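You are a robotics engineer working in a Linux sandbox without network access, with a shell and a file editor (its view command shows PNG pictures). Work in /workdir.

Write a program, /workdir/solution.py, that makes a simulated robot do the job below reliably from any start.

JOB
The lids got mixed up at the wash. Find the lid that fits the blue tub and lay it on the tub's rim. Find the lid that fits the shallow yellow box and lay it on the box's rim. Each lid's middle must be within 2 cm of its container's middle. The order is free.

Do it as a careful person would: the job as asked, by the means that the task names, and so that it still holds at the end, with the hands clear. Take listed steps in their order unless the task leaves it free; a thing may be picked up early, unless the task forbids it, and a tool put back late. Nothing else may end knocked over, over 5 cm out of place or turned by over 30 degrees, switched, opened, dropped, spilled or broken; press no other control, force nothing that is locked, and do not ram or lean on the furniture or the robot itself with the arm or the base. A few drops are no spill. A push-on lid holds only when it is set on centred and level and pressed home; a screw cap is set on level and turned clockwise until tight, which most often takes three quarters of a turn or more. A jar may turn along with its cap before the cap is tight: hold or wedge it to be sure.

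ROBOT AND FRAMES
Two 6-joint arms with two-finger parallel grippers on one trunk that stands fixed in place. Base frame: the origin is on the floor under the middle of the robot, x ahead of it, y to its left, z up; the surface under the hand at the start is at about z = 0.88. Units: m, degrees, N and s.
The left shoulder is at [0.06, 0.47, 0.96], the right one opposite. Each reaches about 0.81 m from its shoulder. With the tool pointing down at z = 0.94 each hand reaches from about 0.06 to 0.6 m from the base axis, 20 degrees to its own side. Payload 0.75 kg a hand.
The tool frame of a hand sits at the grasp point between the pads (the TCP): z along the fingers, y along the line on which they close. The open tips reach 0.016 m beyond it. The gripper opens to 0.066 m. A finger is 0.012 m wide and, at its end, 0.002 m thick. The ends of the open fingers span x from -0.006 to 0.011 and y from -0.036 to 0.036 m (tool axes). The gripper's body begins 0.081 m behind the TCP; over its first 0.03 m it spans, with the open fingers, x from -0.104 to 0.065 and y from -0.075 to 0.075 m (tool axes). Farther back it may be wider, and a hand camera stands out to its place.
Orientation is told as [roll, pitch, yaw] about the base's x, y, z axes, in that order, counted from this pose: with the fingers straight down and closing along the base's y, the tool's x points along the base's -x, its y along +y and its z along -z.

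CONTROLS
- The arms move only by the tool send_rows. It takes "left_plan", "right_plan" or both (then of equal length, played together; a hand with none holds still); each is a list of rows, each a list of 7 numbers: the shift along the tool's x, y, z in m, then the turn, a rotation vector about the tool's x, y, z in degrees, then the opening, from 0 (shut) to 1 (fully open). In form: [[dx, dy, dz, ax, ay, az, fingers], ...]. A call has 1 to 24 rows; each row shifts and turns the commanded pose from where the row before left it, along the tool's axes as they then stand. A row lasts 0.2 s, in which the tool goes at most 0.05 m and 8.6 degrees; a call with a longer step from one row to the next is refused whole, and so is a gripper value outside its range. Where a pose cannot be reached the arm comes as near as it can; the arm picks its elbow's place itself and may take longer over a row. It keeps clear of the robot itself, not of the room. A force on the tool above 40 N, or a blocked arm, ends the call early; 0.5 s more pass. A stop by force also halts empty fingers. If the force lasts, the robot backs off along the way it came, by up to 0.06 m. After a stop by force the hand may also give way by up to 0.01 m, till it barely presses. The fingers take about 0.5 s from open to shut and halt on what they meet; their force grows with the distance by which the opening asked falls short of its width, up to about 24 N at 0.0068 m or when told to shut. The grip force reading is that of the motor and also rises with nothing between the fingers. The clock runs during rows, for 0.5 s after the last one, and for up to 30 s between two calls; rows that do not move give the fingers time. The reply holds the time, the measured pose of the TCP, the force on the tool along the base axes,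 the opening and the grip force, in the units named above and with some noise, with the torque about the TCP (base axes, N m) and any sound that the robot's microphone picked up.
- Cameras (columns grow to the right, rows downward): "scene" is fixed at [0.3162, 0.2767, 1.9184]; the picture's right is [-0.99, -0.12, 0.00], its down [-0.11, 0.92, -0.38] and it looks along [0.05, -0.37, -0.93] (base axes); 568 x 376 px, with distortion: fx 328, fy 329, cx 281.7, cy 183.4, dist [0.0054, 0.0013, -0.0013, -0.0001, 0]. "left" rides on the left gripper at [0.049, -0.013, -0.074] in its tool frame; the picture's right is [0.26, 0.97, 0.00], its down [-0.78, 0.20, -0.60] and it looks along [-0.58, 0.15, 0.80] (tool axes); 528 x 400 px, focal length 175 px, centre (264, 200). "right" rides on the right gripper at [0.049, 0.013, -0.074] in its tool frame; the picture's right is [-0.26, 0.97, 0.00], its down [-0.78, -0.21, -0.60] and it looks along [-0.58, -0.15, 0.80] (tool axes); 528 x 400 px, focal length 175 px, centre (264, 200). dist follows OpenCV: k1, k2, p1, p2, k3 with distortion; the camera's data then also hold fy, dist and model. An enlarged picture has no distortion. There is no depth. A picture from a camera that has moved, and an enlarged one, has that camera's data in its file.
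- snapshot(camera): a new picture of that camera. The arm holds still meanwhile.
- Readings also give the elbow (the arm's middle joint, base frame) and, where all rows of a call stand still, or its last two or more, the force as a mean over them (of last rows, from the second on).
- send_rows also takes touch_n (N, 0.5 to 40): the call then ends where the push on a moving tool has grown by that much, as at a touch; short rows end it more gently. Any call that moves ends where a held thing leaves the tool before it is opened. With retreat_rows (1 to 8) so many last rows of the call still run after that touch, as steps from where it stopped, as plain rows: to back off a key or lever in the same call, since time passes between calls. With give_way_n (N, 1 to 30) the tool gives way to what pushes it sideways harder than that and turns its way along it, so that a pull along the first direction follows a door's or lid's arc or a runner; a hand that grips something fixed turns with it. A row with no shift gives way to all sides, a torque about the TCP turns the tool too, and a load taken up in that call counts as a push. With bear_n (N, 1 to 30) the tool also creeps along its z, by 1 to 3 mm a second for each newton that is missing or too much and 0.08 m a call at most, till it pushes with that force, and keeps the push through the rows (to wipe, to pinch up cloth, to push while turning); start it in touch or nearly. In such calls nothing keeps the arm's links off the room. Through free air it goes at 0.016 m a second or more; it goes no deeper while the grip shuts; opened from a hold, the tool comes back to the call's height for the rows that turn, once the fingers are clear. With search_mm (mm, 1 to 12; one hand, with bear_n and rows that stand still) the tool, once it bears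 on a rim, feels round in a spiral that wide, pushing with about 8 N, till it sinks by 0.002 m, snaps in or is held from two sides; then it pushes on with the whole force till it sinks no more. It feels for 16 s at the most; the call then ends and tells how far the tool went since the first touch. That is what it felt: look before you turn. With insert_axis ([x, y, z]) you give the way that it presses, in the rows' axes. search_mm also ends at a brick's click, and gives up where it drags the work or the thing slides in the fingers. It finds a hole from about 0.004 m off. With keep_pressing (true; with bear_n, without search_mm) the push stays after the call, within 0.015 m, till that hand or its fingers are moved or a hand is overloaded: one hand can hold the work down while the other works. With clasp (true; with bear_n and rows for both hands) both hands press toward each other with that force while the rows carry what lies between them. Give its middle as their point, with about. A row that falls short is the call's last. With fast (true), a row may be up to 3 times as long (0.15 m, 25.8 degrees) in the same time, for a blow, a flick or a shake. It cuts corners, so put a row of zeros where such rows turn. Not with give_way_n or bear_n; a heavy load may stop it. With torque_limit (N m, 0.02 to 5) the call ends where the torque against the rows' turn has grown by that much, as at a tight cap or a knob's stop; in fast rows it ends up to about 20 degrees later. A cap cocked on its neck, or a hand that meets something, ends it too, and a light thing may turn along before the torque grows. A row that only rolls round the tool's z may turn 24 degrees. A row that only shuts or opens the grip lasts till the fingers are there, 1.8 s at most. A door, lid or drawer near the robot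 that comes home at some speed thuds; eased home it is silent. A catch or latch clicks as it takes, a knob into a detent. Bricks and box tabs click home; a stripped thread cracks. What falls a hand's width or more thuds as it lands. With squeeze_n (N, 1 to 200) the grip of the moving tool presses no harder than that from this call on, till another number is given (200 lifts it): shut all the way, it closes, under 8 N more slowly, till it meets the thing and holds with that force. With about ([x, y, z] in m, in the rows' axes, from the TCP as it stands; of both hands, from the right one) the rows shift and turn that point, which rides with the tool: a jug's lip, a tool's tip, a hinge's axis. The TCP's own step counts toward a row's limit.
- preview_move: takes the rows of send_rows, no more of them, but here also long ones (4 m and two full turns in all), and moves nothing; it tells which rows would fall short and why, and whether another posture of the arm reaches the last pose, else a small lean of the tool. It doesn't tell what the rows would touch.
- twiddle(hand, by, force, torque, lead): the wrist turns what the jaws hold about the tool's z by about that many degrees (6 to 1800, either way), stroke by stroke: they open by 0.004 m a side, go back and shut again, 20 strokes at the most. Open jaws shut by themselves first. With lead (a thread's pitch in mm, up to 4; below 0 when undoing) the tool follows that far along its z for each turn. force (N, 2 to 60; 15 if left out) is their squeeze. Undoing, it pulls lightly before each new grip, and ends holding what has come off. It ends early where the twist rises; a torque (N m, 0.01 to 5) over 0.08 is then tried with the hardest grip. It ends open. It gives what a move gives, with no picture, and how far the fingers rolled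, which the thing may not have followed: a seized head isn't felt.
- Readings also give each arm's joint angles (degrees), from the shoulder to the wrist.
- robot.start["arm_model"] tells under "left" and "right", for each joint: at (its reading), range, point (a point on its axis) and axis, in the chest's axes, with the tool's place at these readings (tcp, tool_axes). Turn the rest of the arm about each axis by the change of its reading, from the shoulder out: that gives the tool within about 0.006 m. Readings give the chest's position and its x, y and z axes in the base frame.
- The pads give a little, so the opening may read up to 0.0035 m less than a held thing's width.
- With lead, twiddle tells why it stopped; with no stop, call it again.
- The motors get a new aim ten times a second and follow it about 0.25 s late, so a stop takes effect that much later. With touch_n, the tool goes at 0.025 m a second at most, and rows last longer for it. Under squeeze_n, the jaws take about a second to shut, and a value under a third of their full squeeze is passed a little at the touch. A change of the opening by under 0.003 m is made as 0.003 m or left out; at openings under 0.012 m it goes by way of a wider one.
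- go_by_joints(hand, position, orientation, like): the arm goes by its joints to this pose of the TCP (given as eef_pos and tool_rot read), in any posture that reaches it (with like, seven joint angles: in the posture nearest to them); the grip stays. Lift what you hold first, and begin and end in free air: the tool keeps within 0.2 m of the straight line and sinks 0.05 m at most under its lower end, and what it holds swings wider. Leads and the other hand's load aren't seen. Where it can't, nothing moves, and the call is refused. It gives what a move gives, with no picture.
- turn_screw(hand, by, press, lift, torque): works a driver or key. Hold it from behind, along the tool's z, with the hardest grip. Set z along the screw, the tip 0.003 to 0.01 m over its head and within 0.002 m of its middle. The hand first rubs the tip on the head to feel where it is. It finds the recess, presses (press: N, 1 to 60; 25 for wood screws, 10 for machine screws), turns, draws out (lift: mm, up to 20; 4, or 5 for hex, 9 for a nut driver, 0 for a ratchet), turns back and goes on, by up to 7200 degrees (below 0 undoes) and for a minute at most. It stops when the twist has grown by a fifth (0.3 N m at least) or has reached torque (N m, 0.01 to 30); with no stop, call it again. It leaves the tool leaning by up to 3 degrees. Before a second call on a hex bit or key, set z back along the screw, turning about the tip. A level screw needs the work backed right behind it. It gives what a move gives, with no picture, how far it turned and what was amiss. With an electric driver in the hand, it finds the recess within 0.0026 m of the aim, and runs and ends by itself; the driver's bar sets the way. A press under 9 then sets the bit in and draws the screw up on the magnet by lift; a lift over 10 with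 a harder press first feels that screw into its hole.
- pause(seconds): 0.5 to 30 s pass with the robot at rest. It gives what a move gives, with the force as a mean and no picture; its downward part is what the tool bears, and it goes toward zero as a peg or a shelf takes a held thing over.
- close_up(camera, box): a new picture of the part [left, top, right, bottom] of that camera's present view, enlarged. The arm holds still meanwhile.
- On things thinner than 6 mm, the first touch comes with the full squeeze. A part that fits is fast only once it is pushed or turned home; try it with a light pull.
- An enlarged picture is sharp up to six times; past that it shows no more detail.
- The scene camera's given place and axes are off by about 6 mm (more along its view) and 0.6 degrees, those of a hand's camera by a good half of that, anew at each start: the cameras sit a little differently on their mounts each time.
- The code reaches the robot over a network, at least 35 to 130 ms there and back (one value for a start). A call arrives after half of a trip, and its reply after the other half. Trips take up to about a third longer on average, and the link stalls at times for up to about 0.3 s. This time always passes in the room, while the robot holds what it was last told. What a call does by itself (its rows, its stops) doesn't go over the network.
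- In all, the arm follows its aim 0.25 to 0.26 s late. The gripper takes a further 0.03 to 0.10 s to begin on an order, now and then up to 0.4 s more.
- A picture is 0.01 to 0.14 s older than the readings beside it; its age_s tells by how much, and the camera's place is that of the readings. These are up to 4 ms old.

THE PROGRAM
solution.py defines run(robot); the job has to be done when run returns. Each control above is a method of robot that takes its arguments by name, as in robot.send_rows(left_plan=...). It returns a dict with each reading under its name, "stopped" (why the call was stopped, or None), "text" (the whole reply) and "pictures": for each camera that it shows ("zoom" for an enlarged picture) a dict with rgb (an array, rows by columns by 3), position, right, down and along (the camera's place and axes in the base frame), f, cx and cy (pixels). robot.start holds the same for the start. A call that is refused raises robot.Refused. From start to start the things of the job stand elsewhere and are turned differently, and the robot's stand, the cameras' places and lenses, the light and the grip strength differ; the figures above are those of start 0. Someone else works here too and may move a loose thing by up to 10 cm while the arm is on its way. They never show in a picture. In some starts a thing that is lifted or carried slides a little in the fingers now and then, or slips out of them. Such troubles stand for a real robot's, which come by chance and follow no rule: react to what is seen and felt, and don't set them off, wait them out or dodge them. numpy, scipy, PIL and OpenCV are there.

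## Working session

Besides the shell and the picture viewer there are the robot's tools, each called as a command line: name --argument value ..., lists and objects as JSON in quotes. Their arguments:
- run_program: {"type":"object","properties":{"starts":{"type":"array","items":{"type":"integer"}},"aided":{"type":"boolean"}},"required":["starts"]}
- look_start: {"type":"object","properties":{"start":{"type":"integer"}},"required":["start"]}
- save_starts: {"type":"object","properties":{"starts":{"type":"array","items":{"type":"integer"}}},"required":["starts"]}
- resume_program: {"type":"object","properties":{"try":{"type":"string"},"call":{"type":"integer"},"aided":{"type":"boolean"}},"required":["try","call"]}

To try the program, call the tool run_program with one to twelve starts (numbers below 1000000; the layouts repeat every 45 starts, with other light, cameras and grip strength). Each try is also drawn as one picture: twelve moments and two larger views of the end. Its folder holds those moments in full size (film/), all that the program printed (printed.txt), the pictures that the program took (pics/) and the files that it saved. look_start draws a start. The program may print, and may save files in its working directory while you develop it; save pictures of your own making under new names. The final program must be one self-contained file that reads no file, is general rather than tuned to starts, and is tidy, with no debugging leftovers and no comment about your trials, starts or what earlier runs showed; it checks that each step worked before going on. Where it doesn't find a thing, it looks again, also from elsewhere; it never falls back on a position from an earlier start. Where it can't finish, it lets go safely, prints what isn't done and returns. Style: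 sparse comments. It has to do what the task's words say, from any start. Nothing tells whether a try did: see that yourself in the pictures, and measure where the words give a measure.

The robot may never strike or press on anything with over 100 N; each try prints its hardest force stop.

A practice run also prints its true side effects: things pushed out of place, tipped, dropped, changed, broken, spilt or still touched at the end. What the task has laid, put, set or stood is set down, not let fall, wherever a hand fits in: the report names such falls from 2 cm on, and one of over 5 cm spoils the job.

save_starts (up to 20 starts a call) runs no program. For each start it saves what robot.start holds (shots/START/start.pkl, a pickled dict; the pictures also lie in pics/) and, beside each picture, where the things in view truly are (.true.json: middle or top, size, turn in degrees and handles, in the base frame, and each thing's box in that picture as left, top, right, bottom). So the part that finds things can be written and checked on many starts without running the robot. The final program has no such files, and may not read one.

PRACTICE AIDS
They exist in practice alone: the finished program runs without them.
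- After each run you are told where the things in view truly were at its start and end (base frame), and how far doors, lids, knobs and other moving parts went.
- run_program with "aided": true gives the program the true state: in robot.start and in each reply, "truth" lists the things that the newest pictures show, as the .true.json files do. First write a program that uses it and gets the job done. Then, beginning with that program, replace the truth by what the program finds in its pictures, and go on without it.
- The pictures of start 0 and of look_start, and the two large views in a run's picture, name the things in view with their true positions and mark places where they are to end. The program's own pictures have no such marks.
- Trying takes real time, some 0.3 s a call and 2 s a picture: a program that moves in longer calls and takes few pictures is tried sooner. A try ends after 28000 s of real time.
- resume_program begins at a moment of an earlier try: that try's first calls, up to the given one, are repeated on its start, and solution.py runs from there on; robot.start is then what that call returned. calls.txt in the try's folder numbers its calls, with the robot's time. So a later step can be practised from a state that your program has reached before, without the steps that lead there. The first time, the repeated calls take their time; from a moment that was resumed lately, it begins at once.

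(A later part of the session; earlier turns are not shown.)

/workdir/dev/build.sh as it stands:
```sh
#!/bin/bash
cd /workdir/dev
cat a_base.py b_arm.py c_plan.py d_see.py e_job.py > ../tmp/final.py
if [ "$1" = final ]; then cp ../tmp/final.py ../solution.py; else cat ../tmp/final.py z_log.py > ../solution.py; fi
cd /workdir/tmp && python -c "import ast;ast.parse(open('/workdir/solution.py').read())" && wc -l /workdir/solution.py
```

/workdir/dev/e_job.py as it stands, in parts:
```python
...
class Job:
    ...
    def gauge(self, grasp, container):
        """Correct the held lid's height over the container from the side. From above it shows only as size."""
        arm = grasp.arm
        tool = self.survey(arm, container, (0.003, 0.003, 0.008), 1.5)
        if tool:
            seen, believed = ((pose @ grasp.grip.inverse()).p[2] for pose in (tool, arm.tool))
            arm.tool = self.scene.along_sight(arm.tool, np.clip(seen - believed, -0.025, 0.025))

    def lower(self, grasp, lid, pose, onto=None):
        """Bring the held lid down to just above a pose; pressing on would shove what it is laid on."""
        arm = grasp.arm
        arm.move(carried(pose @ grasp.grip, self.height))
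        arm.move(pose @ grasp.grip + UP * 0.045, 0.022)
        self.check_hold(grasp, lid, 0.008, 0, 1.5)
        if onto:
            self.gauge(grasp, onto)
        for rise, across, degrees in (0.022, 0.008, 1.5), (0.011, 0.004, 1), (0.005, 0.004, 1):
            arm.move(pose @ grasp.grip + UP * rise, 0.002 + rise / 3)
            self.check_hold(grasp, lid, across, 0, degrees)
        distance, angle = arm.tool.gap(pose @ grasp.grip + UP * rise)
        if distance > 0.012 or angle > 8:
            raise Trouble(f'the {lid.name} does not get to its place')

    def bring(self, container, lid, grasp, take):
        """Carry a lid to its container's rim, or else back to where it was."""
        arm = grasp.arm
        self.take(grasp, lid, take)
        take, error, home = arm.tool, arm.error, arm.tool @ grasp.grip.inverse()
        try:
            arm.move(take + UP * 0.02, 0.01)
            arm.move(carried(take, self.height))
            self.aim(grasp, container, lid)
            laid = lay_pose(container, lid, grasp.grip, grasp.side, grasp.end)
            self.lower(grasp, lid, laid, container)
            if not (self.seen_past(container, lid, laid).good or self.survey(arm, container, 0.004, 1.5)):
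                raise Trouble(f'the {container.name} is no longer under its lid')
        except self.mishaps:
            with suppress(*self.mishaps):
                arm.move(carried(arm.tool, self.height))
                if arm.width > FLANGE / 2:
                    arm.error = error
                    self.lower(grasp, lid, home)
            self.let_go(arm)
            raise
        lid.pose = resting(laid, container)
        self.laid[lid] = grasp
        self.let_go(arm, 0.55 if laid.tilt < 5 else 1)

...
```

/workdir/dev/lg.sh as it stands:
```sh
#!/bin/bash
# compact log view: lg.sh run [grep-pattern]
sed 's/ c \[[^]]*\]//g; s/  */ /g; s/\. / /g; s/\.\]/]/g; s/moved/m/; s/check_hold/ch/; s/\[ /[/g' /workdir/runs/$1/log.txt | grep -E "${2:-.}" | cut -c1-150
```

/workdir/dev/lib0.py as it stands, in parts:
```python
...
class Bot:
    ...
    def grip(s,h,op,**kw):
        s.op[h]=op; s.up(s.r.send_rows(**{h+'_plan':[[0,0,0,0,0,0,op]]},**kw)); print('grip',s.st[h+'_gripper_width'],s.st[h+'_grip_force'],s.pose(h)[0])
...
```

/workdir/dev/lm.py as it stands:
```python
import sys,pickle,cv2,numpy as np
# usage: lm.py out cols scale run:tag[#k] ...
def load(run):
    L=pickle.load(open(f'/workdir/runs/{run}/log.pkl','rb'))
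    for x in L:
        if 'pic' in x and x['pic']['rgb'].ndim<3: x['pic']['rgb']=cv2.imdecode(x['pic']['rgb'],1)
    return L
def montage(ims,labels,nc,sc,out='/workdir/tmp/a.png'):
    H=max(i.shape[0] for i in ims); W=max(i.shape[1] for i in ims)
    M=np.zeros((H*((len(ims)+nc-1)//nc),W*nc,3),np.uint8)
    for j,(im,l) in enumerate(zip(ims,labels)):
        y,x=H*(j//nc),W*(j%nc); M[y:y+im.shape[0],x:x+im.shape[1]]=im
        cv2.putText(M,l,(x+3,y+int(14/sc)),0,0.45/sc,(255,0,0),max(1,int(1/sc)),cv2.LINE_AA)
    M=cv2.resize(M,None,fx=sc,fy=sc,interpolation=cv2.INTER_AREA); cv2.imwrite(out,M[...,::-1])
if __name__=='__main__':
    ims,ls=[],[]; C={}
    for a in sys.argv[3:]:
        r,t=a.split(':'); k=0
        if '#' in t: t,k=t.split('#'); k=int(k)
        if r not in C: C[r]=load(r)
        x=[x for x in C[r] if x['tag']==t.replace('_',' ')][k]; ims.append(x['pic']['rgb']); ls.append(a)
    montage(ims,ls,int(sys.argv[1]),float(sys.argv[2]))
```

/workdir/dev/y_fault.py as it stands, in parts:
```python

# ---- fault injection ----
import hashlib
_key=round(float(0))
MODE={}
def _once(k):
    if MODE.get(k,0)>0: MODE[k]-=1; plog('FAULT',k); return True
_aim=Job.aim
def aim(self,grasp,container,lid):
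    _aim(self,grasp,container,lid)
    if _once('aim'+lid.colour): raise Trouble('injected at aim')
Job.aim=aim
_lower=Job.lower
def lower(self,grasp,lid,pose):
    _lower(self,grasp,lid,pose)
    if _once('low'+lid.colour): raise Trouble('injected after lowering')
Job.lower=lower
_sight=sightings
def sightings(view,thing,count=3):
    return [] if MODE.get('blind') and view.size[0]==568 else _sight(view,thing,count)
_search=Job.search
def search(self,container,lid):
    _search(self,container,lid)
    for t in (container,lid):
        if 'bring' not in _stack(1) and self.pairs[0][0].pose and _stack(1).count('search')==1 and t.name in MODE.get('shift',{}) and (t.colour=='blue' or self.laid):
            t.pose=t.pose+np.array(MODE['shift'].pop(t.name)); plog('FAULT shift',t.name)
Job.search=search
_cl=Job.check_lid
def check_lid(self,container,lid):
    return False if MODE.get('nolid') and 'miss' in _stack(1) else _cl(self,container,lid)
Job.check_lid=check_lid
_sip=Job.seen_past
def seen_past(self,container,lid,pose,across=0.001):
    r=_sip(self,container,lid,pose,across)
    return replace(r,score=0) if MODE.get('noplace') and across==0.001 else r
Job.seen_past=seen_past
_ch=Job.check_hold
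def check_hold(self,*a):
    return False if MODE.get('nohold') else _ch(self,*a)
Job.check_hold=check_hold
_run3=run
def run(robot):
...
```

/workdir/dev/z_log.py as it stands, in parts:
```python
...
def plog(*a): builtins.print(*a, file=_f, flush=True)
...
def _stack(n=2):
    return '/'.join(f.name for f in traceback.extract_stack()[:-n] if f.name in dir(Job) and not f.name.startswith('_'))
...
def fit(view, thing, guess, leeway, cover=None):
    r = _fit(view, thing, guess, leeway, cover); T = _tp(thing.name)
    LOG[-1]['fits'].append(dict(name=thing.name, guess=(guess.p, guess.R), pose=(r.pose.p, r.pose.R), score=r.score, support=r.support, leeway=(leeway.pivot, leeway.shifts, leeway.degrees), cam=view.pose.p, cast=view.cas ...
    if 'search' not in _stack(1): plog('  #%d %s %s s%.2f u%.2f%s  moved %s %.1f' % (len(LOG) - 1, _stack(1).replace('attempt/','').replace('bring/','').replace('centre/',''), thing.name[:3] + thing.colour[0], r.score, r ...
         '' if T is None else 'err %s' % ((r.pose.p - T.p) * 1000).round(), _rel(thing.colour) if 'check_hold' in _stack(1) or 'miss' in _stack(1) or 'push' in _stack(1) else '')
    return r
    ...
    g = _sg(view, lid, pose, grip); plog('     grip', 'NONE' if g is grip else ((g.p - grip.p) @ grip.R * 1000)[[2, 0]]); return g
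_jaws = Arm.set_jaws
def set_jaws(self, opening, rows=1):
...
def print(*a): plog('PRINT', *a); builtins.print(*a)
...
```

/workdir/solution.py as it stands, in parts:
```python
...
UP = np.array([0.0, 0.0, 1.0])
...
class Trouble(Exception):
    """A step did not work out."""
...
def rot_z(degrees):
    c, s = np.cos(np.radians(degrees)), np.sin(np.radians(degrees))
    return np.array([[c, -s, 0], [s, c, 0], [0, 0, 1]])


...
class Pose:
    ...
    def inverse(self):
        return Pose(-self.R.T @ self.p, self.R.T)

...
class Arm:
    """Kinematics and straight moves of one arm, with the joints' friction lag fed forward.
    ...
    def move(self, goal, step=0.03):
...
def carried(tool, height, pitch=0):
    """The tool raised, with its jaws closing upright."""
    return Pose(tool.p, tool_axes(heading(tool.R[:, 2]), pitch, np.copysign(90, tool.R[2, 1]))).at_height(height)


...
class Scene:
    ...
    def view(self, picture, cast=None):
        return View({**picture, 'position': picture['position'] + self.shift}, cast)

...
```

```bash
cd /workdir/dev; python - <<'E'
s=open('e_job.py').read()
a=s.index("    def lower(self"); b=s.index("    def bring(self")
new='''    def hover(self, grasp, lid, pose, rise):
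        """Bring the held lid to a height over a pose, and give where it has got to as seen from there."""
        arm, goal = grasp.arm, pose + UP * rise
        arm.move(goal @ grasp.grip, 0.002 + 0.4 * rise)
        self.check_hold(grasp, lid, 0.008 if rise > 0.02 else 0.005, 0, 1.5)
        return goal.inverse() @ arm.tool @ grasp.grip.inverse()

    def lower(self, grasp, lid, pose, onto=None):
        """Bring the held lid down to just above a pose; pressing on would shove what it is laid on."""
        grasp.arm.move(carried(pose @ grasp.grip, self.height))
        self.hover(grasp, lid, pose, 0.045)
        if onto:
            self.gauge(grasp, onto)
        self.hover(grasp, lid, pose, 0.022)
        for _ in range(4):
            self.hover(grasp, lid, pose, 0.011)
            off = self.hover(grasp, lid, pose, 0.005)
            along, aside, _ = off.p @ rot_z(90 * grasp.side)
            if abs(along) < 0.006 and abs(aside) < 0.003 and abs(off.yaw) < 2.5:
                break
        if np.linalg.norm(off.p) > 0.012 or max(off.tilt, abs(off.yaw)) > 8:
            raise Trouble(f'the {lid.name} does not get to its place')

'''
s=s[:a]+new+s[b:]
open('e_job.py','w').write(s)
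z=open('z_log.py').read()
z=z.replace("_jaws = Arm.set_jaws","""_hv = Job.hover
def hover(self, grasp, lid, pose, rise):
    o = _hv(self, grasp, lid, pose, rise)
    if rise < 0.01: plog('     off', (o.p @ rot_z(90 * grasp.side)) * 1000, 'y%.1f t%.1f' % (o.yaw, o.tilt))
    return o
Job.hover = hover
_jaws = Arm.set_jaws""").replace(".replace('centre/','')",".replace('hover/','').replace('/survey/hand_fit','/sv')")
open('z_log.py','w').write(z)
open('y_fault.py','w').write('''
# ---- fault injection ----
MODE={}
def _once(k):
    if MODE.get(k,0)>0: MODE[k]-=1; plog('FAULT',k); return True
_aim=Job.aim
def aim(self,grasp,container,lid):
    _aim(self,grasp,container,lid)
    if _once('aim'+lid.colour): raise Trouble('injected at aim')
Job.aim=aim
_lower=Job.lower
def lower(self,grasp,lid,pose,onto=None):
    if onto and _once('side'+lid.colour):
        pose=pose+pose.R@rot_z(90*grasp.side)@np.array([0,MODE['by'],0])+UP*MODE.get('up',0)
    _lower(self,grasp,lid,pose,onto)
    if _once('low'+lid.colour): raise Trouble('injected after lowering')
Job.lower=lower
_sight=sightings
def sightings(view,thing,count=3):
    return [] if MODE.get('blind') and view.size[0]==568 else _sight(view,thing,count)
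_search=Job.search
def search(self,container,lid):
    _search(self,container,lid)
    for t in (container,lid):
        if self.pairs[0][0].pose and _stack(1).count('search')==1 and t.name in MODE.get('shift',{}) and (t.colour=='blue' or self.laid):
            t.pose=t.pose+np.array(MODE['shift'].pop(t.name)); plog('FAULT shift',t.name)
Job.search=search
_fit2=fit
def fit(view,thing,guess,leeway,cover=None):
    r=_fit2(view,thing,guess,leeway,cover)
    return replace(r,score=0) if MODE.get('nolid') and _stack(1).endswith('miss') else r
_sip=Job.seen_past
def seen_past(self,container,lid,pose,across=0.001):
    r=_sip(self,container,lid,pose,across)
    return replace(r,score=0) if MODE.get('noplace') and across==0.001 else r
Job.seen_past=seen_past
_ch=Job.check_hold
def check_hold(self,*a):
    return False if MODE.get('nohold') else _ch(self,*a)
Job.check_hold=check_hold
_run3=run
def run(robot):
    y=[x for x in robot.start['truth'] if x['name']=='blue tub'][0]['yaw']
    MODE.update(dict(MODES).get(round(y),{})); plog('MODE',MODE)
    _run3(robot)
S=dict(sideblue=1,sideyellow=1)
MODES=[(-168,dict(S,by=.007,up=.01)),(-160,dict(S,by=-.008,up=.005)),(-5,dict(S,by=.01)),(-111,dict(S,by=-.007,up=.01)),(-57,dict(S,by=.012,up=.005)),(110,dict(nolid=1)),(80,dict(S,by=.008,up=.012))]
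''')
E
./build.sh; cat y_fault.py >> ../solution.py; grep -h "truly, at the start" -r ../runs/*/ 2>/dev/null | head -1; ls ../runs/032_start27; python - <<'E'
import glob,pickle,os,re
seen={}
for f in sorted(glob.glob('/workdir/runs/0[23]*/log.pkl')):
    n=int(re.search(r'start(\d+)',f).group(1))%45
    if n in seen: continue
    try:
        L=pickle.load(open(f,'rb')); seen[n]=L[0]['truth']['blue tub']['yaw']
    except Exception as e: pass
print(sorted(seen.items()))
E
```

```text
1252 /workdir/solution.py
calls.txt
film
film.png
log.pkl
log.txt
pics
printed.txt
solution.py
[(0, -160.0), (1, 87.0), (3, -74.0), (4, 110.0), (7, 129.0), (8, 80.0), (9, 173.0), (13, -57.0), (15, -161.0), (16, -5.0), (18, 117.0), (20, -5.0), (21, -111.0), (24, -156.0), (25, 155.0), (27, -168.0), (29, 168.0), (30, -119.0), (31, -160.0)]
```

run_program --starts '[27,76,65,66,193,49,53,225]' --aided true

```text
start 27: the program ran to its end; ended at 151 s after 147 calls; force stops 0; side effects: none; picture: runs/033_start27/film.png
truly, at the start (base frame, m): blue tub lid middle [0.42, 0.17, 1.009], turned -180.0 degrees; blue tub middle [0.463, -0.011, 0.908], turned -168.0 degrees; yellow food box lid middle [0.48, -0.5, 1.009], turned 90.0 degrees; yellow food box middle [0.56, -0.27, 1.006], turned 180.0 degrees; mixing bowl middle [0.56, -0.27, 0.935], turned 90.0 degrees; sugar pot middle [0.42, 0.17, 0.942], turned 90.0 degrees; measuring cup middle [0.48, -0.5, 0.943], turned 90.0 degrees
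truly, at the end (base frame, m): blue tub lid middle [0.462, -0.015, 0.939], turned -168.0 degrees; blue tub middle [0.467, -0.01, 0.908], turned -168.0 degrees; yellow food box lid middle [0.56, -0.276, 1.024], turned 180.0 degrees; yellow food box middle [0.56, -0.27, 1.006], turned 180.0 degrees; sugar pot lid middle [0.42, -0.662, 0.915], turned 90.0 degrees; measuring cup middle [0.48, -0.5, 0.943], turned 90.0 degrees
truly, parts that move: calculator clear key slides from 0 (shut) to 2 (open) mm: -0 at the start, -0 to -0 on the way, -0 at the end; calculator zero key slides from 0 (shut) to 2 (open) mm: -0 at the start, -0 to -0 on the way, -0 at the end; calculator divide key slides from 0 (shut) to 2 (open) mm: -0 at the start, -0 to -0 on the way, -0 at the end; calculator equals key slides from 0 (shut) to 2 (open) mm: -0 at the start, -0 to -0 on the way, -0 at the end; calculator two key slides from 0 (shut) to 2 (open) mm: -0 at the start, -0 to -0 on the way, -0 at the end; calculator three key slides from 0 (shut) to 2 (open) mm: -0 at the start, -0 to -0 on the way, -0 at the end; calculator plus key slides from 0 (shut) to 2 (open) mm: -0 at the start, -0 to -0 on the way, -0 at the end; calculator five key slides from 0 (shut) to 2 (open) mm: -0 at the start, -0 to -0 on the way, -0 at the end
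blue tub: the lid of the blue tub has tipped in too far to be taken again
blue tub: the lid of the blue tub has tipped in too far to be taken again
blue tub: the lid of the blue tub has tipped in too far to be taken again
blue tub: the lid of the blue tub has tipped in too far to be taken again
Not done: the lid does not lie centred on the blue tub.

start 76: the program ran to its end; ended at 154 s after 144 calls; force stops 0; side effects: none; picture: runs/033_start76/film.png
truly, at the start (base frame, m): blue tub lid middle [0.42, 0.17, 1.009], turned -180.0 degrees; blue tub middle [0.468, -0.053, 0.908], turned -160.0 degrees; yellow food box lid middle [0.48, -0.5, 1.009], turned 90.0 degrees; yellow food box middle [0.56, -0.27, 1.006], turned 180.0 degrees; mixing bowl middle [0.56, -0.27, 0.935], turned 90.0 degrees; sugar pot middle [0.42, 0.17, 0.942], turned 90.0 degrees; measuring cup middle [0.48, -0.5, 0.943], turned 90.0 degrees; mug middle [0.617, 0.166, 0.936], turned -85.0 degrees; top counter drawer middle [0.543, 0.399, 0.744], slid to 0.0 (shut 0.0, open 0.46)
truly, at the end (base frame, m): blue tub lid middle [0.467, -0.049, 0.938], turned -160.0 degrees; blue tub middle [0.468, -0.053, 0.908], turned -160.0 degrees; yellow food box lid middle [0.559, -0.261, 1.024], turned 180.0 degrees; yellow food box middle [0.56, -0.27, 1.006], turned -180.0 degrees; measuring cup middle [0.48, -0.5, 0.943], turned 90.0 degrees; sugar pot lid middle [0.42, -0.746, 0.915], turned 90.0 degrees
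truly, parts that move: top counter drawer slides from 0 (shut) to 460 (open) mm: 0 at the start, 0 to 0 on the way, 0 at the end; calculator zero key slides from 0 (shut) to 2 (open) mm: -0 at the start, -0 to -0 on the way, -0 at the end; calculator divide key slides from 0 (shut) to 2 (open) mm: -0 at the start, -0 to -0 on the way, -0 at the end; calculator one key slides from 0 (shut) to 2 (open) mm: -0 at the start, -0 to -0 on the way, -0 at the end; calculator equals key slides from 0 (shut) to 2 (open) mm: -0 at the start, -0 to -0 on the way, -0 at the end; calculator two key slides from 0 (shut) to 2 (open) mm: -0 at the start, -0 to -0 on the way, -0 at the end; calculator three key slides from 0 (shut) to 2 (open) mm: -0 at the start, -0 to -0 on the way, -0 at the end; calculator plus key slides from 0 (shut) to 2 (open) mm: -0 at the start, -0 to -0 on the way, -0 at the end
yellow box: no hand can push the lid of the yellow box further

start 65: the program ran to its end; ended at 199 s after 180 calls; force stops 0; side effects: none; picture: runs/033_start65/film.png
truly, at the start (base frame, m): blue tub lid middle [0.42, 0.27, 1.009], turned -180.0 degrees; blue tub middle [0.42, 0.018, 0.908], turned -5.0 degrees; yellow food box lid middle [0.48, -0.4, 1.009], turned 90.0 degrees; yellow food box middle [0.56, -0.17, 1.006], turned 180.0 degrees; sugar pot middle [0.42, 0.27, 0.942], turned 90.0 degrees; measuring cup middle [0.48, -0.4, 0.943], turned 90.0 degrees; mixing bowl middle [0.56, -0.17, 0.935], turned 90.0 degrees; mug middle [0.617, 0.266, 0.936], turned -85.0 degrees
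truly, at the end (base frame, m): blue tub lid middle [0.421, 0.018, 0.936], turned 175.0 degrees; blue tub middle [0.42, 0.018, 0.908], turned -5.0 degrees; yellow food box lid middle [0.56, -0.169, 1.022], turned -179.0 degrees; yellow food box middle [0.56, -0.17, 1.006], turned -180.0 degrees; sugar pot lid middle [0.455, -0.6, 0.915], turned 90.0 degrees; measuring cup middle [0.48, -0.4, 0.943], turned 90.0 degrees
truly, parts that move: calculator clear key slides from 0 (shut) to 2 (open) mm: -0 at the start, -0 to -0 on the way, -0 at the end; calculator zero key slides from 0 (shut) to 2 (open) mm: -0 at the start, -0 to -0 on the way, -0 at the end; calculator divide key slides from 0 (shut) to 2 (open) mm: -0 at the start, -0 to -0 on the way, -0 at the end; calculator equals key slides from 0 (shut) to 2 (open) mm: -0 at the start, -0 to -0 on the way, -0 at the end; calculator two key slides from 0 (shut) to 2 (open) mm: -0 at the start, -0 to -0 on the way, -0 at the end; calculator one key slides from 0 (shut) to 2 (open) mm: -0 at the start, -0 to -0 on the way, -0 at the end; calculator three key slides from 0 (shut) to 2 (open) mm: -0 at the start, -0 to -0 on the way, -0 at the end; calculator plus key slides from 0 (shut) to 2 (open) mm: -0 at the start, -0 to -0 on the way, -0 at the end

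start 66: the program ran to its end; ended at 159 s after 147 calls; force stops 0; side effects: none; picture: runs/033_start66/film.png
truly, at the start (base frame, m): blue tub lid middle [0.47, 0.22, 1.009], turned -180.0 degrees; blue tub middle [0.413, -0.037, 0.908], turned -111.0 degrees; yellow food box lid middle [0.53, -0.45, 1.009], turned 90.0 degrees; yellow food box middle [0.61, -0.22, 1.006], turned 180.0 degrees; sugar pot middle [0.47, 0.22, 0.942], turned 90.0 degrees; mixing bowl middle [0.61, -0.22, 0.935], turned 90.0 degrees; measuring cup middle [0.53, -0.45, 0.943], turned 90.0 degrees
truly, at the end (base frame, m): blue tub lid middle [0.415, -0.034, 0.936], turned -112.0 degrees; blue tub middle [0.413, -0.037, 0.908], turned -111.0 degrees; yellow food box lid middle [0.611, -0.217, 1.022], turned 180.0 degrees; yellow food box middle [0.61, -0.22, 1.006], turned 180.0 degrees; sugar pot lid middle [0.431, -0.65, 0.915], turned 90.0 degrees; measuring cup middle [0.53, -0.45, 0.943], turned 90.0 degrees
truly, parts that move: calculator clear key slides from 0 (shut) to 2 (open) mm: -0 at the start, -0 to -0 on the way, -0 at the end; calculator zero key slides from 0 (shut) to 2 (open) mm: -0 at the start, -0 to -0 on the way, -0 at the end; calculator one key slides from 0 (shut) to 2 (open) mm: -0 at the start, -0 to -0 on the way, -0 at the end; calculator divide key slides from 0 (shut) to 2 (open) mm: -0 at the start, -0 to -0 on the way, -0 at the end; calculator two key slides from 0 (shut) to 2 (open) mm: -0 at the start, -0 to -0 on the way, -0 at the end; top counter drawer slides from 0 (shut) to 460 (open) mm: 0 at the start, 0 to 0 on the way, 0 at the end; calculator four key slides from 0 (shut) to 2 (open) mm: -0 at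 the start, -0 to -0 on the way, -0 at the end; calculator equals key slides from 0 (shut) to 2 (open) mm: -0 at the start, -0 to -0 on the way, -0 at the end

start 193: the program ran to its end; ended at 172 s after 160 calls; force stops 0; side effects: none; picture: runs/033_start193/film.png
truly, at the start (base frame, m): blue tub lid middle [0.47, 0.17, 1.009], turned -180.0 degrees; blue tub middle [0.417, -0.031, 0.908], turned -57.0 degrees; yellow food box lid middle [0.53, -0.5, 1.009], turned 90.0 degrees; yellow food box middle [0.61, -0.27, 1.006], turned 180.0 degrees; sugar pot middle [0.47, 0.17, 0.942], turned 90.0 degrees; measuring cup middle [0.53, -0.5, 0.943], turned 90.0 degrees; mixing bowl middle [0.61, -0.27, 0.935], turned 90.0 degrees; top counter drawer middle [0.593, 0.399, 0.744], slid to 0.0 (shut 0.0, open 0.46); mug middle [0.667, 0.166, 0.936], turned -85.0 degrees
truly, at the end (base frame, m): blue tub lid middle [0.402, -0.017, 0.941], turned 124.0 degrees; blue tub middle [0.417, -0.031, 0.908], turned -57.0 degrees; yellow food box lid middle [0.611, -0.271, 1.022], turned 179.0 degrees; yellow food box middle [0.61, -0.27, 1.006], turned 180.0 degrees; sugar pot lid middle [0.409, -0.7, 0.915], turned 90.0 degrees; measuring cup middle [0.53, -0.5, 0.943], turned 90.0 degrees
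truly, parts that move: top counter drawer slides from 0 (shut) to 460 (open) mm: 0 at the start, 0 to 0 on the way, 0 at the end; calculator zero key slides from 0 (shut) to 2 (open) mm: -0 at the start, -0 to -0 on the way, -0 at the end; calculator divide key slides from 0 (shut) to 2 (open) mm: -0 at the start, -0 to -0 on the way, -0 at the end; calculator clear key slides from 0 (shut) to 2 (open) mm: -0 at the start, -0 to -0 on the way, -0 at the end; calculator equals key slides from 0 (shut) to 2 (open) mm: -0 at the start, -0 to -0 on the way, -0 at the end; calculator two key slides from 0 (shut) to 2 (open) mm: -0 at the start, -0 to -0 on the way, -0 at the end; calculator one key slides from 0 (shut) to 2 (open) mm: -0 at the start, -0 to -0 on the way, -0 at the end; calculator three key slides from 0 (shut) to 2 (open) mm: -0 at the start, -0 to -0 on the way, -0 at the end
blue tub: the lid of the blue tub has tipped in too far to be taken again
blue tub: the lid of the blue tub has tipped in too far to be taken again
blue tub: the lid of the blue tub has tipped in too far to be taken again
blue tub: the lid of the blue tub has tipped in too far to be taken again
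Not done: the lid does not lie centred on the blue tub.

start 49: the program ran to its end; ended at 187 s after 162 calls; force stops 0; side effects: none; picture: runs/033_start49/film.png
truly, at the start (base frame, m): blue tub lid middle [0.42, 0.17, 1.009], turned -180.0 degrees; blue tub middle [0.351, -0.001, 0.908], turned 110.0 degrees; yellow food box lid middle [0.48, -0.5, 1.009], turned 90.0 degrees; yellow food box middle [0.56, -0.27, 1.006], turned 180.0 degrees; mixing bowl middle [0.56, -0.27, 0.935], turned 90.0 degrees; sugar pot middle [0.42, 0.17, 0.942], turned 90.0 degrees; measuring cup middle [0.48, -0.5, 0.943], turned 90.0 degrees; mug middle [0.617, 0.166, 0.936], turned -85.0 degrees; top counter drawer middle [0.543, 0.399, 0.744], slid to 0.0 (shut 0.0, open 0.46)
truly, at the end (base frame, m): blue tub lid middle [0.354, 0.001, 0.936], turned 110.0 degrees; blue tub middle [0.351, -0.001, 0.908], turned 110.0 degrees; yellow food box lid middle [0.56, -0.269, 1.022], turned -180.0 degrees; yellow food box middle [0.56, -0.27, 1.006], turned 180.0 degrees; measuring cup middle [0.48, -0.5, 0.943], turned 90.0 degrees; sugar pot lid middle [0.42, -0.741, 0.915], turned 90.0 degrees
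truly, parts that move: top counter drawer slides from 0 (shut) to 460 (open) mm: 0 at the start, 0 to 0 on the way, 0 at the end; calculator clear key slides from 0 (shut) to 2 (open) mm: -0 at the start, -0 to -0 on the way, -0 at the end; calculator zero key slides from 0 (shut) to 2 (open) mm: -0 at the start, -0 to -0 on the way, -0 at the end; calculator divide key slides from 0 (shut) to 2 (open) mm: -0 at the start, -0 to -0 on the way, -0 at the end; calculator equals key slides from 0 (shut) to 2 (open) mm: -0 at the start, -0 to -0 on the way, -0 at the end; calculator one key slides from 0 (shut) to 2 (open) mm: -0 at the start, -0 to -0 on the way, -0 at the end; calculator two key slides from 0 (shut) to 2 (open) mm: -0 at the start, -0 to -0 on the way, -0 at the end; calculator three key slides from 0 (shut) to 2 (open) mm: -0 at the start, -0 to -0 on the way, -0 at the end

start 53: the program ran to its end; ended at 178 s after 174 calls; force stops 0; side effects: none; picture: runs/033_start53/film.png
truly, at the start (base frame, m): blue tub lid middle [0.42, 0.22, 1.009], turned -180.0 degrees; blue tub middle [0.432, -0.025, 0.908], turned 80.0 degrees; yellow food box lid middle [0.48, -0.45, 1.009], turned 90.0 degrees; yellow food box middle [0.56, -0.22, 1.006], turned 180.0 degrees; sugar pot middle [0.42, 0.22, 0.942], turned 90.0 degrees; mixing bowl middle [0.56, -0.22, 0.935], turned 90.0 degrees; measuring cup middle [0.48, -0.45, 0.943], turned 90.0 degrees; mug middle [0.617, 0.216, 0.936], turned -85.0 degrees; top counter drawer middle [0.543, 0.449, 0.744], slid to 0.0 (shut 0.0, open 0.46)
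truly, at the end (base frame, m): blue tub lid middle [0.43, -0.031, 0.938], turned -104.0 degrees; blue tub middle [0.432, -0.025, 0.908], turned 80.0 degrees; yellow food box lid middle [0.558, -0.219, 1.022], turned -180.0 degrees; yellow food box middle [0.56, -0.22, 1.006], turned 180.0 degrees; sugar pot lid middle [0.371, -0.65, 0.915], turned 90.0 degrees; measuring cup middle [0.48, -0.45, 0.943], turned 90.0 degrees
truly, parts that move: top counter drawer slides from 0 (shut) to 460 (open) mm: 0 at the start, 0 to 0 on the way, 0 at the end; calculator zero key slides from 0 (shut) to 2 (open) mm: -0 at the start, -0 to -0 on the way, -0 at the end; calculator one key slides from 0 (shut) to 2 (open) mm: -0 at the start, -0 to -0 on the way, -0 at the end; calculator divide key slides from 0 (shut) to 2 (open) mm: -0 at the start, -0 to -0 on the way, -0 at the end; calculator two key slides from 0 (shut) to 2 (open) mm: -0 at the start, -0 to -0 on the way, -0 at the end; calculator equals key slides from 0 (shut) to 2 (open) mm: -0 at the start, -0 to -0 on the way, -0 at the end; calculator three key slides from 0 (shut) to 2 (open) mm: -0 at the start, -0 to -0 on the way, -0 at the end; calculator four key slides from 0 (shut) to 2 (open) mm: -0 at the start, -0 to -0 on the way, -0 at the end

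start 225: the program ran to its end; ended at 317 s after 217 calls; force stops 0; side effects: none; picture: runs/033_start225/film.png
truly, at the start (base frame, m): blue tub lid middle [0.42, 0.27, 1.009], turned -180.0 degrees; blue tub middle [0.395, 0.11, 0.908], turned -160.0 degrees; yellow food box lid middle [0.48, -0.4, 1.009], turned 90.0 degrees; yellow food box middle [0.56, -0.17, 1.006], turned 180.0 degrees; sugar pot middle [0.42, 0.27, 0.942], turned 90.0 degrees; mixing bowl middle [0.56, -0.17, 0.935], turned 90.0 degrees; measuring cup middle [0.48, -0.4, 0.943], turned 90.0 degrees; calculator equals key middle [0.62, 0.137, 0.899], slid to -0.0 (shut 0.0, open 0.002); calculator divide key middle [0.625, 0.16, 0.899], slid to -0.0 (shut 0.0, open 0.002); calculator zero key middle [0.63, 0.184, 0.899], slid to -0.0 (shut 0.0, open 0.002); calculator plus key middle [0.643, 0.132, 0.899], slid to -0.0 (shut 0.0, open 0.002); mug middle [0.617, 0.266, 0.936], turned -85.0 degrees; calculator three key middle [0.648, 0.156, 0.899], slid to -0.0 (shut 0.0, open 0.002)
truly, at the end (base frame, m): blue tub lid middle [0.375, 0.104, 0.942], turned -160.0 degrees; blue tub middle [0.395, 0.11, 0.908], turned -160.0 degrees; yellow food box lid middle [0.559, -0.159, 1.024], turned -178.0 degrees; yellow food box middle [0.56, -0.17, 1.006], turned 180.0 degrees; sugar pot lid middle [0.453, -0.6, 0.915], turned 90.0 degrees; measuring cup middle [0.48, -0.4, 0.943], turned 90.0 degrees
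truly, parts that move: calculator equals key slides from 0 (shut) to 2 (open) mm: -0 at the start, -0 to -0 on the way, -0 at the end; calculator divide key slides from 0 (shut) to 2 (open) mm: -0 at the start, -0 to -0 on the way, -0 at the end; calculator zero key slides from 0 (shut) to 2 (open) mm: -0 at the start, -0 to -0 on the way, -0 at the end; calculator plus key slides from 0 (shut) to 2 (open) mm: -0 at the start, -0 to -0 on the way, -0 at the end; calculator three key slides from 0 (shut) to 2 (open) mm: -0 at the start, -0 to -0 on the way, -0 at the end; calculator one key slides from 0 (shut) to 2 (open) mm: -0 at the start, -0 to -0 on the way, -0 at the end; calculator two key slides from 0 (shut) to 2 (open) mm: -0 at the start, -0 to -0 on the way, -0 at the end; calculator four key slides from 0 (shut) to 2 (open) mm: -0 at the start, -0 to -0 on the way, -0 at the end
blue tub: the lid of the blue tub is not seen on the rim
yellow box: no hand can push the lid of the yellow box further
blue tub: no hand can take the lid of the blue tub to the rim
blue tub: the lid of the blue tub is not where it was seen
blue tub: the lid of the blue tub is not where it was seen
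Not done: the lid does not lie centred on the blue tub.
```

```bash
cd /workdir/runs; for r in 27 193 225; do echo == $r; ../dev/lg.sh 033_start$r 'FAULT|PRINT|off|shut|miss lid|miss blu|push lid|covered|END' | grep -v unfinished | cut -c1-130 | head -42; done
```

```text
== 27
 shut attempt/fetch/bring/take left w 0.0069 E [7.1 -15.7 1.5] 2.9 t 30.7
FAULT sideblue
 off [-1.8 0.3 -3.6] y-0.2 t1.2
 #24 miss lidb s0.41 u0.48 m [11.9 -0.6 -0.8] 3.7 err [17 -4 -5] rel [21 3 10] y0 t29
 #24 miss lidb s0.46 u0.53 m [9.5 -1.8 -1.4] 9.1 err [15 -5 -5] rel [21 3 10] y0 t29
 #24 miss blub s0.32 u0.35 BAD m [7.5 -3.3 0.2] 3.1 err [-7 -13 6] rel [21 3 10] y0 t29
 shut attempt/push right w 0.0 E [21.9 19.1 -3 ] 5.3 t 62.4
 #28 push lidb s0.39 u0.45 m [-13.4 -3.9 -0.5] 3.5 err [16 -5 -4] rel [16 3 9] y0 t30
 #29 push lidb s0.53 u0.58 m [0.1 -0.2 -0.1] 0.5 err [17 -3 -1] rel [6 4 7] y-1 t23
 #30 miss lidb s0.64 u0.70 m [-1.3 -1.5 0.6] 1.7 err [15 -5 -0] rel [6 4 7] y0 t18
 #30 miss lidb s0.76 u0.85 m [-1.9 -1.3 0.6] 16.8 err [14 -5 -0] rel [6 4 7] y0 t18
 #30 miss blub s0.32 u0.35 BAD m [-4.5 3.1 1.6] 0.3 err [7 -5 8] rel [6 4 7] y0 t18
PRINT blue tub: the lid of the blue tub has tipped in too far to be taken again
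 shut attempt/fetch/bring/take right w 0.0069 E [11.4 10.1 4.1] 3.9 t 96.9
FAULT sideyellow
 off [0.6 -1 0.4] y-0.1 t0.2
 #49 miss lidy s0.72 u0.81 m [-1.6 -8.6 -1.4] 1.5 err [11 -4 10] rel [8 -32 8] y0 t0
 #49 miss lidy s0.74 u0.83 m [-1.1 -9.6 -4.5] 1.6 err [11 -5 7] rel [8 -32 8] y0 t0
 shut attempt/push right w 0.0 E [-7.4 -5.1 -7.7] 3.1 t 128.0
 #53 push lidy s0.52 u0.66 m [-5.5 0.2 -1.1] 1.5 err [11 -5 9] rel [7 -6 8] y-0 t0
 #54 push lidy s0.53 u0.68 m [-0.3 2.1 -0.5] 1.1 err [10 -4 13] rel [6 0 6] y0 t1
 #55 miss lidy s0.81 u0.88 m [0.3 -0 -0.9] 1.2 err [10 -4 13] rel [6 0 6] y0 t1
 #55 miss lidy s0.83 u0.90 m [0.6 -0.6 -2.8] 1.3 err [11 -5 11] rel [6 0 6] y0 t1
 #60 miss lidb s0.65 u0.71 m [0.7 -0.2 0.6] 1.7 err [15 -5 -0] rel [6 4 7] y0 t18
 #60 miss lidb s0.76 u0.85 m [0.2 0.1 0.6] 16.8 err [14 -4 -0] rel [6 4 7] y0 t18
 #60 miss blub s0.32 u0.35 BAD m [-2.6 4.4 1.3] 0.2 err [6 -5 7] rel [6 4 7] y0 t18
PRINT blue tub: the lid of the blue tub has tipped in too far to be taken again
 #64 miss lidb s0.64 u0.70 m [0.5 -0.1 0.8] 1.9 err [15 -5 -0] rel [6 4 7] y0 t18
 #64 miss lidb s0.75 u0.84 m [-0.2 -0.1 0.4] 15.6 err [14 -5 -1] rel [6 4 7] y0 t18
 #64 miss blub s0.32 u0.35 BAD m [-2.7 4.4 1.9] 0.2 err [7 -5 8] rel [6 4 7] y0 t18
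PRINT blue tub: the lid of the blue tub has tipped in too far to be taken again
 #68 miss lidb s0.65 u0.71 m [0.6 -0.3 0.6] 1.7 err [15 -5 -0] rel [6 4 7] y0 t18
 #68 miss lidb s0.76 u0.85 m [-0 0 0.7] 16.8 err [14 -4 -0] rel [6 4 7] y0 t18
 #68 miss blub s0.32 u0.35 BAD m [-2.8 4.3 1.2] 0.2 err [6 -5 7] rel [6 4 7] y0 t18
PRINT blue tub: the lid of the blue tub has tipped in too far to be taken again
PRINT Not done: the lid does not lie centred on the blue tub.
END 142.0 rel [6 4 7] y0 t18 | rel [6 0 6] y0 t1
== 193
 shut attempt/fetch/bring/take left w 0.0071 E [14.1 7.3 -9 ] 3.3 t 38.4
FAULT sideblue
 off [0.4 0.8 -0.2] y-0.2 t0.3
 #24 miss lidb s0.34 u0.39 BAD m [2.4 -8.3 -0.2] 3.1 err [3 -15 -3] rel [-20 -5 9] y1 t24
 #24 miss lidb s0.62 u0.73 m [-0.6 -7.8 -4.1] 26.1 err [-1 -14 -7] rel [-20 -5 9] y1 t24
 #24 miss blub s0.30 u0.33 BAD m [-1.6 -5.1 2.6] 3.6 err [-17 3 9] rel [-20 -5 9] y1 t24
PRINT blue tub: the lid of the blue tub has tipped in too far to be taken again
 shut attempt/fetch/bring/take right w 0.0071 E [-5.9 -1.2 11.4] 2.4 t 86.0
FAULT sideyellow
 off [-0.4 2.7 -2.6] y-0.6 t0.5
 #43 miss lidy s0.76 u0.86 m [-0.2 -14.3 -0.9] 2.1 err [-2 -14 -7] rel [14 -26 8] y-0 t0
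 #43 miss lidy s0.77 u0.87 m [-0.2 -14.7 -2.4] 2.3 err [-2 -15 -8] rel [14 -26 8] y-0 t0
 shut attempt/push right w 0.0 E [-2.6 13.6 10.4] 2.4 t 123.9
 #47 push lidy s0.72 u0.80 m [-12.7 0.9 0.1] 1.4 err [-2 -15 -7] rel [13 -13 8] y-0 t0
 #48 push lidy s0.70 u0.80 m [-0.9 1.6 0 ] 1.9 err [-2 -14 -4] rel [12 -1 6] y-1 t1
 #49 miss lidy s0.82 u0.89 m [0.3 0 -0.2] 1.8 err [-2 -14 -4] rel [12 -1 6] y-1 t1
 #49 miss lidy s0.82 u0.89 m [0.4 -0.2 -1.2] 2.0 err [-2 -14 -5] rel [12 -1 6] y-1 t1
 shut attempt/push right w 0.0 E [1.7 -13.7 7.6] 1.9 t 146.6
 #53 push lidy s0.67 u0.77 m [0.1 -10.7 -0.3] 1.6 err [-2 -14 -4] rel [11 -1 6] y-1 t1
 #54 push lidy s0.65 u0.74 m [1 -1.7 -0.9] 1.0 err [-3 -15 -3] rel [1 1 4] y-1 t0
 #55 miss lidy s0.80 u0.87 m [0.2 0.3 -1.1] 1.4 err [-3 -15 -3] rel [1 1 4] y-1 t0
 #55 miss lidy s0.81 u0.88 m [0.5 -0.2 -3.3] 1.1 err [-2 -15 -5] rel [1 1 4] y-1 t0
 #60 miss lidb s0.33 u0.37 BAD m [3.2 -0.8 -0.3] 1.7 err [3 -15 -3] rel [-20 -5 9] y1 t24
 #60 miss lidb s0.64 u0.75 m [-0.1 0 -4 ] 25.9 err [-1 -14 -7] rel [-20 -5 9] y1 t24
 #60 miss blub s0.31 u0.34 BAD m [0.1 1.9 2.6] 0.9 err [-15 2 9] rel [-20 -5 9] y1 t24
PRINT blue tub: the lid of the blue tub has tipped in too far to be taken again
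 #64 miss lidb s0.35 u0.40 BAD m [3 -0.4 -0.2] 1.8 err [3 -14 -3] rel [-20 -5 9] y1 t24
 #64 miss lidb s0.63 u0.74 m [-0 0 -4.3] 25.9 err [-0 -14 -7] rel [-20 -5 9] y1 t24
 #64 miss blub s0.31 u0.34 BAD m [0.6 1.3 2.6] 1.1 err [-15 1 9] rel [-20 -5 9] y1 t24
PRINT blue tub: the lid of the blue tub has tipped in too far to be taken again
 #68 miss lidb s0.35 u0.40 BAD m [3.1 -0.6 -0.2] 1.7 err [3 -15 -3] rel [-20 -5 9] y1 t24
 #68 miss lidb s0.63 u0.74 m [0.1 0 -4.2] 26.0 err [-0 -14 -7] rel [-20 -5 9] y1 t24
 #68 miss blub s0.32 u0.34 BAD m [0.8 1.4 2.2] 1.0 err [-15 1 8] rel [-20 -5 9] y1 t24
PRINT blue tub: the lid of the blue tub has tipped in too far to be taken again
PRINT Not done: the lid does not lie centred on the blue tub.
END 164.0 rel [-20 -5 9] y1 t24 | rel [1 1 4] y-1 t0
== 225
 shut attempt/fetch/bring/take left w 0.0069 E [7.6 12.6 2.4] 1.5 t 37.3
FAULT sideblue
 off [-0.6 0.7 0.3] y0.0 t0.3
 #24 miss lidb s0.38 u0.55 m [5.2 -6.4 -0 ] 1.8 err [-2 -25 -4] rel [21 -1 10] y0 t35
 #24 miss lidb s0.39 u0.56 m [3.3 -7.2 0 ] 3.5 err [-4 -26 -4] rel [21 -1 10] y0 t35
 #24 miss blub s0.41 u0.49 m [21.8 7.9 -4.1] 0.1 err [-5 -17 2] rel [21 -1 10] y0 t35
 #25 miss/covered/hand_fit lidb s0.24 u0.31 BAD m [42.6 19.8 -22.7] 3.1 err [35 1 -27] rel [21 -1 10] y0 t35
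 #26 miss/covered/hand_fit blub s0.49 u0.65 m [14.7 17.2 -6.4] 2.2 err [10 0 -6] rel [21 -1 10] y0 t35
PRINT blue tub: the lid of the blue tub is not seen on the rim
 shut attempt/fetch/bring/take right w 0.0069 E [7.9 5.9 -0.7] 6.3 t 88.3
FAULT sideyellow
 off [0.9 -0.6 -2 ] y0.1 t0.4
 #45 miss lidy s0.74 u0.82 m [-2.1 8.4 -1.5] 1.9 err [-4 -18 -4] rel [-9 -38 8] y0 t0
 #45 miss lidy s0.76 u0.84 m [-1.4 7.2 -4.7] 1.8 err [-3 -19 -7] rel [-9 -38 8] y0 t0
 shut attempt/push right w 0.0 E [4.7 -10.9 -4.4] 5.2 t 119.3
 #49 push lidy s0.53 u0.72 m [-10.6 0.9 -0.4] 1.6 err [-5 -18 -4] rel [-10 -11 8] y1 t0
 #50 push lidy s0.50 u0.70 m [-0.7 1.5 -0.6] 1.2 err [-5 -17 -1] rel [-11 -1 6] y2 t1
 #51 miss lidy s0.79 u0.86 m [0.4 -0.2 -1.2] 1.2 err [-4 -17 -2] rel [-11 -1 6] y2 t1
 #51 miss lidy s0.80 u0.87 m [0.9 -0.8 -3.1] 1.0 err [-4 -18 -3] rel [-11 -1 6] y2 t1
PRINT yellow box: no hand can push the lid of the yellow box further
PRINT blue tub: no hand can take the lid of the blue tub to the rim
PRINT blue tub: the lid of the blue tub is not where it was seen
PRINT blue tub: the lid of the blue tub is not where it was seen
PRINT Not done: the lid does not lie centred on the blue tub.
END 316.8 rel [21 -1 10] y0 t35 | rel [-11 -1 6] y2 t1
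```

```bash
cd /workdir/runs; for r in 76 65 66 53 49; do echo == $r; ../dev/lg.sh 033_start$r 'FAULT|PRINT|off|shut|miss lid|covered|END' | grep -v unfinished | awk '{k=$1 $2; if(k!=p || $1 !~ /#/) print; p=k}' | cut -c1-120 | head -18; done; cd /workdir; cat dev/pm.py | head -20; ls runs/033_start225/pics | sed -n 20,32p
```

```text
== 76
 shut attempt/fetch/bring/take left w 0.0068 E [-17.7 8.4 13.8] 4.7 t 31.6
FAULT sideblue
 off [0.3 -0.3 -2.8] y0.1 t0.7
 #24 miss lidb s0.67 u0.74 m [4.2 6.5 -0.3] 1.5 err [8 7 -2] rel [17 -6 8] y1 t0
 shut attempt/push right w 0.0 E [6 -0.7 2.7] 2.4 t 64.0
 #30 miss lidb s0.67 u0.74 m [0.6 0.1 -0.4] 1.8 err [7 7 -0] rel [-0 -4 6] y0 t2
 shut attempt/fetch/bring/take right w 0.0068 E [9.8 -7 2.4] 2.6 t 102.8
FAULT sideyellow
 off [-0.1 -0.6 1.1] y-0.1 t1.5
 #50 miss lidy s0.71 u0.80 m [0.3 8 -0.3] 0.6 err [9 7 -6] rel [-9 -31 8] y0 t0
 shut attempt/push right w 0.0 E [-9.9 8.7 5.2] 2.9 t 137.6
 #56 miss lidy s0.64 u0.75 m [0.5 -0.1 -0.5] 1.4 err [8 7 -4] rel [-9 -1 6] y-0 t1
PRINT yellow box: no hand can push the lid of the yellow box further
END 152.0 rel [-0 -4 6] y0 t2 | rel [-9 -1 6] y-0 t1
== 65
 shut attempt/fetch/bring/take left w 0.007 E [-6.4 14.7 20.1] 3.5 t 31.9
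FAULT sideblue
 off [0.6 -0.4 1.5] y-0.0 t0.2
 #24 miss lidb s0.79 u0.86 m [-1.1 -8.4 -0.6] 2.3 err [7 5 -3] rel [-26 -8 8] y2 t0
 shut attempt/push left w 0.0 E [1.1 -11.5 9.1] 2.8 t 64.5
 #30 miss lidb s0.78 u0.85 m [0.1 -0 -1.5] 1.5 err [7 5 -2] rel [1 -9 6] y1 t2
 shut attempt/push right w 0.0 E [-12.2 -0.2 2.7] 2.5 t 87.3
 #36 miss lidb s0.80 u0.87 m [-0.1 0.2 -0.6] 1.4 err [7 4 1] rel [1 0 4] y0 t0
 shut attempt/fetch/bring/take right w 0.007 E [20 2.8 -14.1] 4.3 t 124.9
FAULT sideyellow
 off [0.7 -1.1 -0.3] y0.3 t0.1
 #56 miss lidy s0.75 u0.83 m [0.5 -9.5 -1.1] 1.2 err [7 5 2] rel [8 -35 8] y0 t0
 shut attempt/push right w 0.0 E [-8.7 6.6 -0.8] 3.5 t 158.3
 #62 miss lidy s0.73 u0.79 m [0.6 0.1 -1.8] 0.9 err [6 5 3] rel [6 0 6] y1 t1
 shut attempt/push right w 0.0 E [-8.8 -2.2 2.7] 2.5 t 180.3
 #68 miss lidy s0.70 u0.78 m [0.1 0.2 -2.3] 1.5 err [6 5 5] rel [-1 0 4] y1 t0
END 196.1 rel [1 0 4] y0 t0 | rel [-1 0 4] y1 t0
== 66
 shut attempt/fetch/bring/take left w 0.0068 E [0.3 -5.9 6.8] 2.3 t 37.5
FAULT sideblue
 off [-0.2 0.6 0.8] y-0.3 t0.5
 #24 miss lidb s0.77 u0.85 m [3.9 4.4 -1.2] 2.8 err [-6 -9 -3] rel [-6 -21 8] y1 t0
 shut attempt/push left w 0.0 E [-5.2 7.6 1.5] 1.9 t 75.8
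 #30 miss lidb s0.79 u0.88 m [0.2 -0.1 -1.1] 3.2 err [-6 -8 1] rel [-4 1 4] y-1 t0
 shut attempt/fetch/bring/take right w 0.0068 E [-2 -18.4 20.5] 3.7 t 112.7
FAULT sideyellow
 off [-0.1 0.5 0.7] y0.0 t0.2
 #50 miss lidy s0.69 u0.77 m [0.6 4.5 0 ] 0.3 err [-3 -9 -7] rel [-5 -33 8] y0 t0
 shut attempt/push right w 0.0 E [7.9 -5.8 3.3] 2.3 t 142.0
 #56 miss lidy s0.77 u0.84 m [0.6 -0.4 -1.4] 1.2 err [-3 -8 -5] rel [-3 1 4] y0 t0
END 157.1 rel [-4 1 4] y-1 t0 | rel [-3 1 4] y0 t0
== 53
 shut attempt/fetch/bring/take left w 0.0067 E [-12.3 19.8 -2.4] 3.5 t 33.9
FAULT sideblue
 off [0.2 -0.5 -0.5] y0.1 t0.3
 #24 miss lidb s0.74 u0.83 m [2.2 -8.8 -1.2] 5.7 err [4 10 -3] rel [-7 17 8] y-5 t0
 shut attempt/push left w 0.0 E [-0.8 -13.6 8.4] 3.4 t 70.6
 #30 miss lidb s0.72 u0.80 m [0.4 0 -1.4] 3.1 err [5 11 -1] rel [-6 1 6] y-4 t2
 shut attempt/fetch/bring/take right w 0.0069 E [8.1 -11.5 -7 ] 3.2 t 112.3
FAULT sideyellow
 off [0.2 0.1 0.3] y-0.2 t0.3
 #50 miss lidy s0.75 u0.83 m [1.6 -9.2 0.2] 0.4 err [7 9 -9] rel [9 -22 8] y0 t0
 shut attempt/push right w 0.0 E [3.8 -12.3 12.3] 2.9 t 142.1
 #56 miss lidy s0.75 u0.84 m [0.4 -0.1 -0.2] 1.1 err [7 10 -7] rel [8 -2 6] y0 t1
 shut attempt/push right w 0.0 E [1.3 7.1 14.3] 3.2 t 161.6
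 #62 miss lidy s0.74 u0.82 m [0 -0.1 -0.8] 0.7 err [6 10 -6] rel [-1 -2 4] y0 t0
END 175.8 rel [-6 1 6] y-4 t2 | rel [-1 -2 4] y0 t0
== 49
 shut attempt/fetch/bring/take left w 0.007 E [27.2 -4.9 7.7] 3.8 t 36.4
 off [0.3 -1.2 -0.1] y0.3 t0.2
 #24 miss lidb s0.84 u0.91 m [0.4 3.3 0.3] 0.8 err [10 -10 -1] rel [30 -2 7] y0 t2
 #25 miss/covered/hand_fit lidb s0.76 u0.83 m [-19.9 -17.4 4.8] 1.7 err [-10 -31 4] rel [30 -2 7] y0 t2
 #26 miss/covered/hand_fit blub s0.48 u0.62 m [-39.2 26.2 32.6] 2.1 err [-28 15 33] rel [30 -2 7] y0 t2
 shut attempt/push left w 0.0 E [-8.4 -1.5 1.4] 2.4 t 76.0
 #30 miss lidb s0.82 u0.89 m [0 -0.2 -0.2] 1.0 err [10 -11 2] rel [1 -4 4] y0 t0
 #31 miss/covered/hand_fit lidb s0.71 u0.81 m [-25.7 30.3 4.1] 3.4 err [-15 19 6] rel [1 -4 4] y0 t0
 #32 miss/covered/hand_fit blub s0.47 u0.56 m [-31.4 19.3 26.4] 4.0 err [-20 8 26] rel [1 -4 4] y0 t0
 shut attempt/fetch/bring/take right w 0.0069 E [15.9 8.5 5.7] 1.8 t 118.0
 off [-0.2 0.6 -0.4] y-0.1 t0.2
 #51 miss lidy s0.78 u0.87 m [-0.8 0.2 -1.5] 3.2 err [8 -12 11] rel [-1 -34 6] y-0 t2
 #52 miss/covered/hand_fit lidy s0.68 u0.75 m [-12.2 28.4 -3.2] 3.1 err [-3 16 9] rel [-1 -34 6] y-0 t2
 #53 miss/covered/hand_fit yely s0.45 u0.58 m [-55.2 24.3 11.8] 2.7 err [-48 13 24] rel [-1 -34 6] y-0 t2
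 shut attempt/push right w 0.0 E [-8.3 -15.8 -7 ] 3.1 t 156.8
 #58 miss lidy s0.81 u0.88 m [0.4 -0.2 -1.5] 1.2 err [7 -12 13] rel [-1 0 4] y0 t0
 #59 miss/covered/hand_fit lidy s0.69 u0.76 m [-10.9 27.6 -5 ] 2.2 err [-4 16 9] rel [-1 0 4] y0 t0
 #60 miss/covered/hand_fit yely s0.48 u0.55 m [-20.7 24.5 9.2] 2.6 err [-13 13 22] rel [-1 0 4] y0 t0
import sys,glob,cv2
from lm import montage
r=sys.argv[1]; fs=[glob.glob(f'/workdir/runs/{r}/pics/{int(n):03d}_*.png')[0] for n in sys.argv[4].split(',')]
montage([cv2.imread(f)[...,::-1] for f in fs],[f.split('/')[-1] for f in fs],int(sys.argv[2]),float(sys.argv[3]))
013_scene.png
014_zoom.json
014_zoom.png
015_zoom.json
015_zoom.png
016_zoom.json
016_zoom.png
017_zoom.json
017_zoom.png
019_zoom.json
019_zoom.png
020_left.json
020_left.png
```

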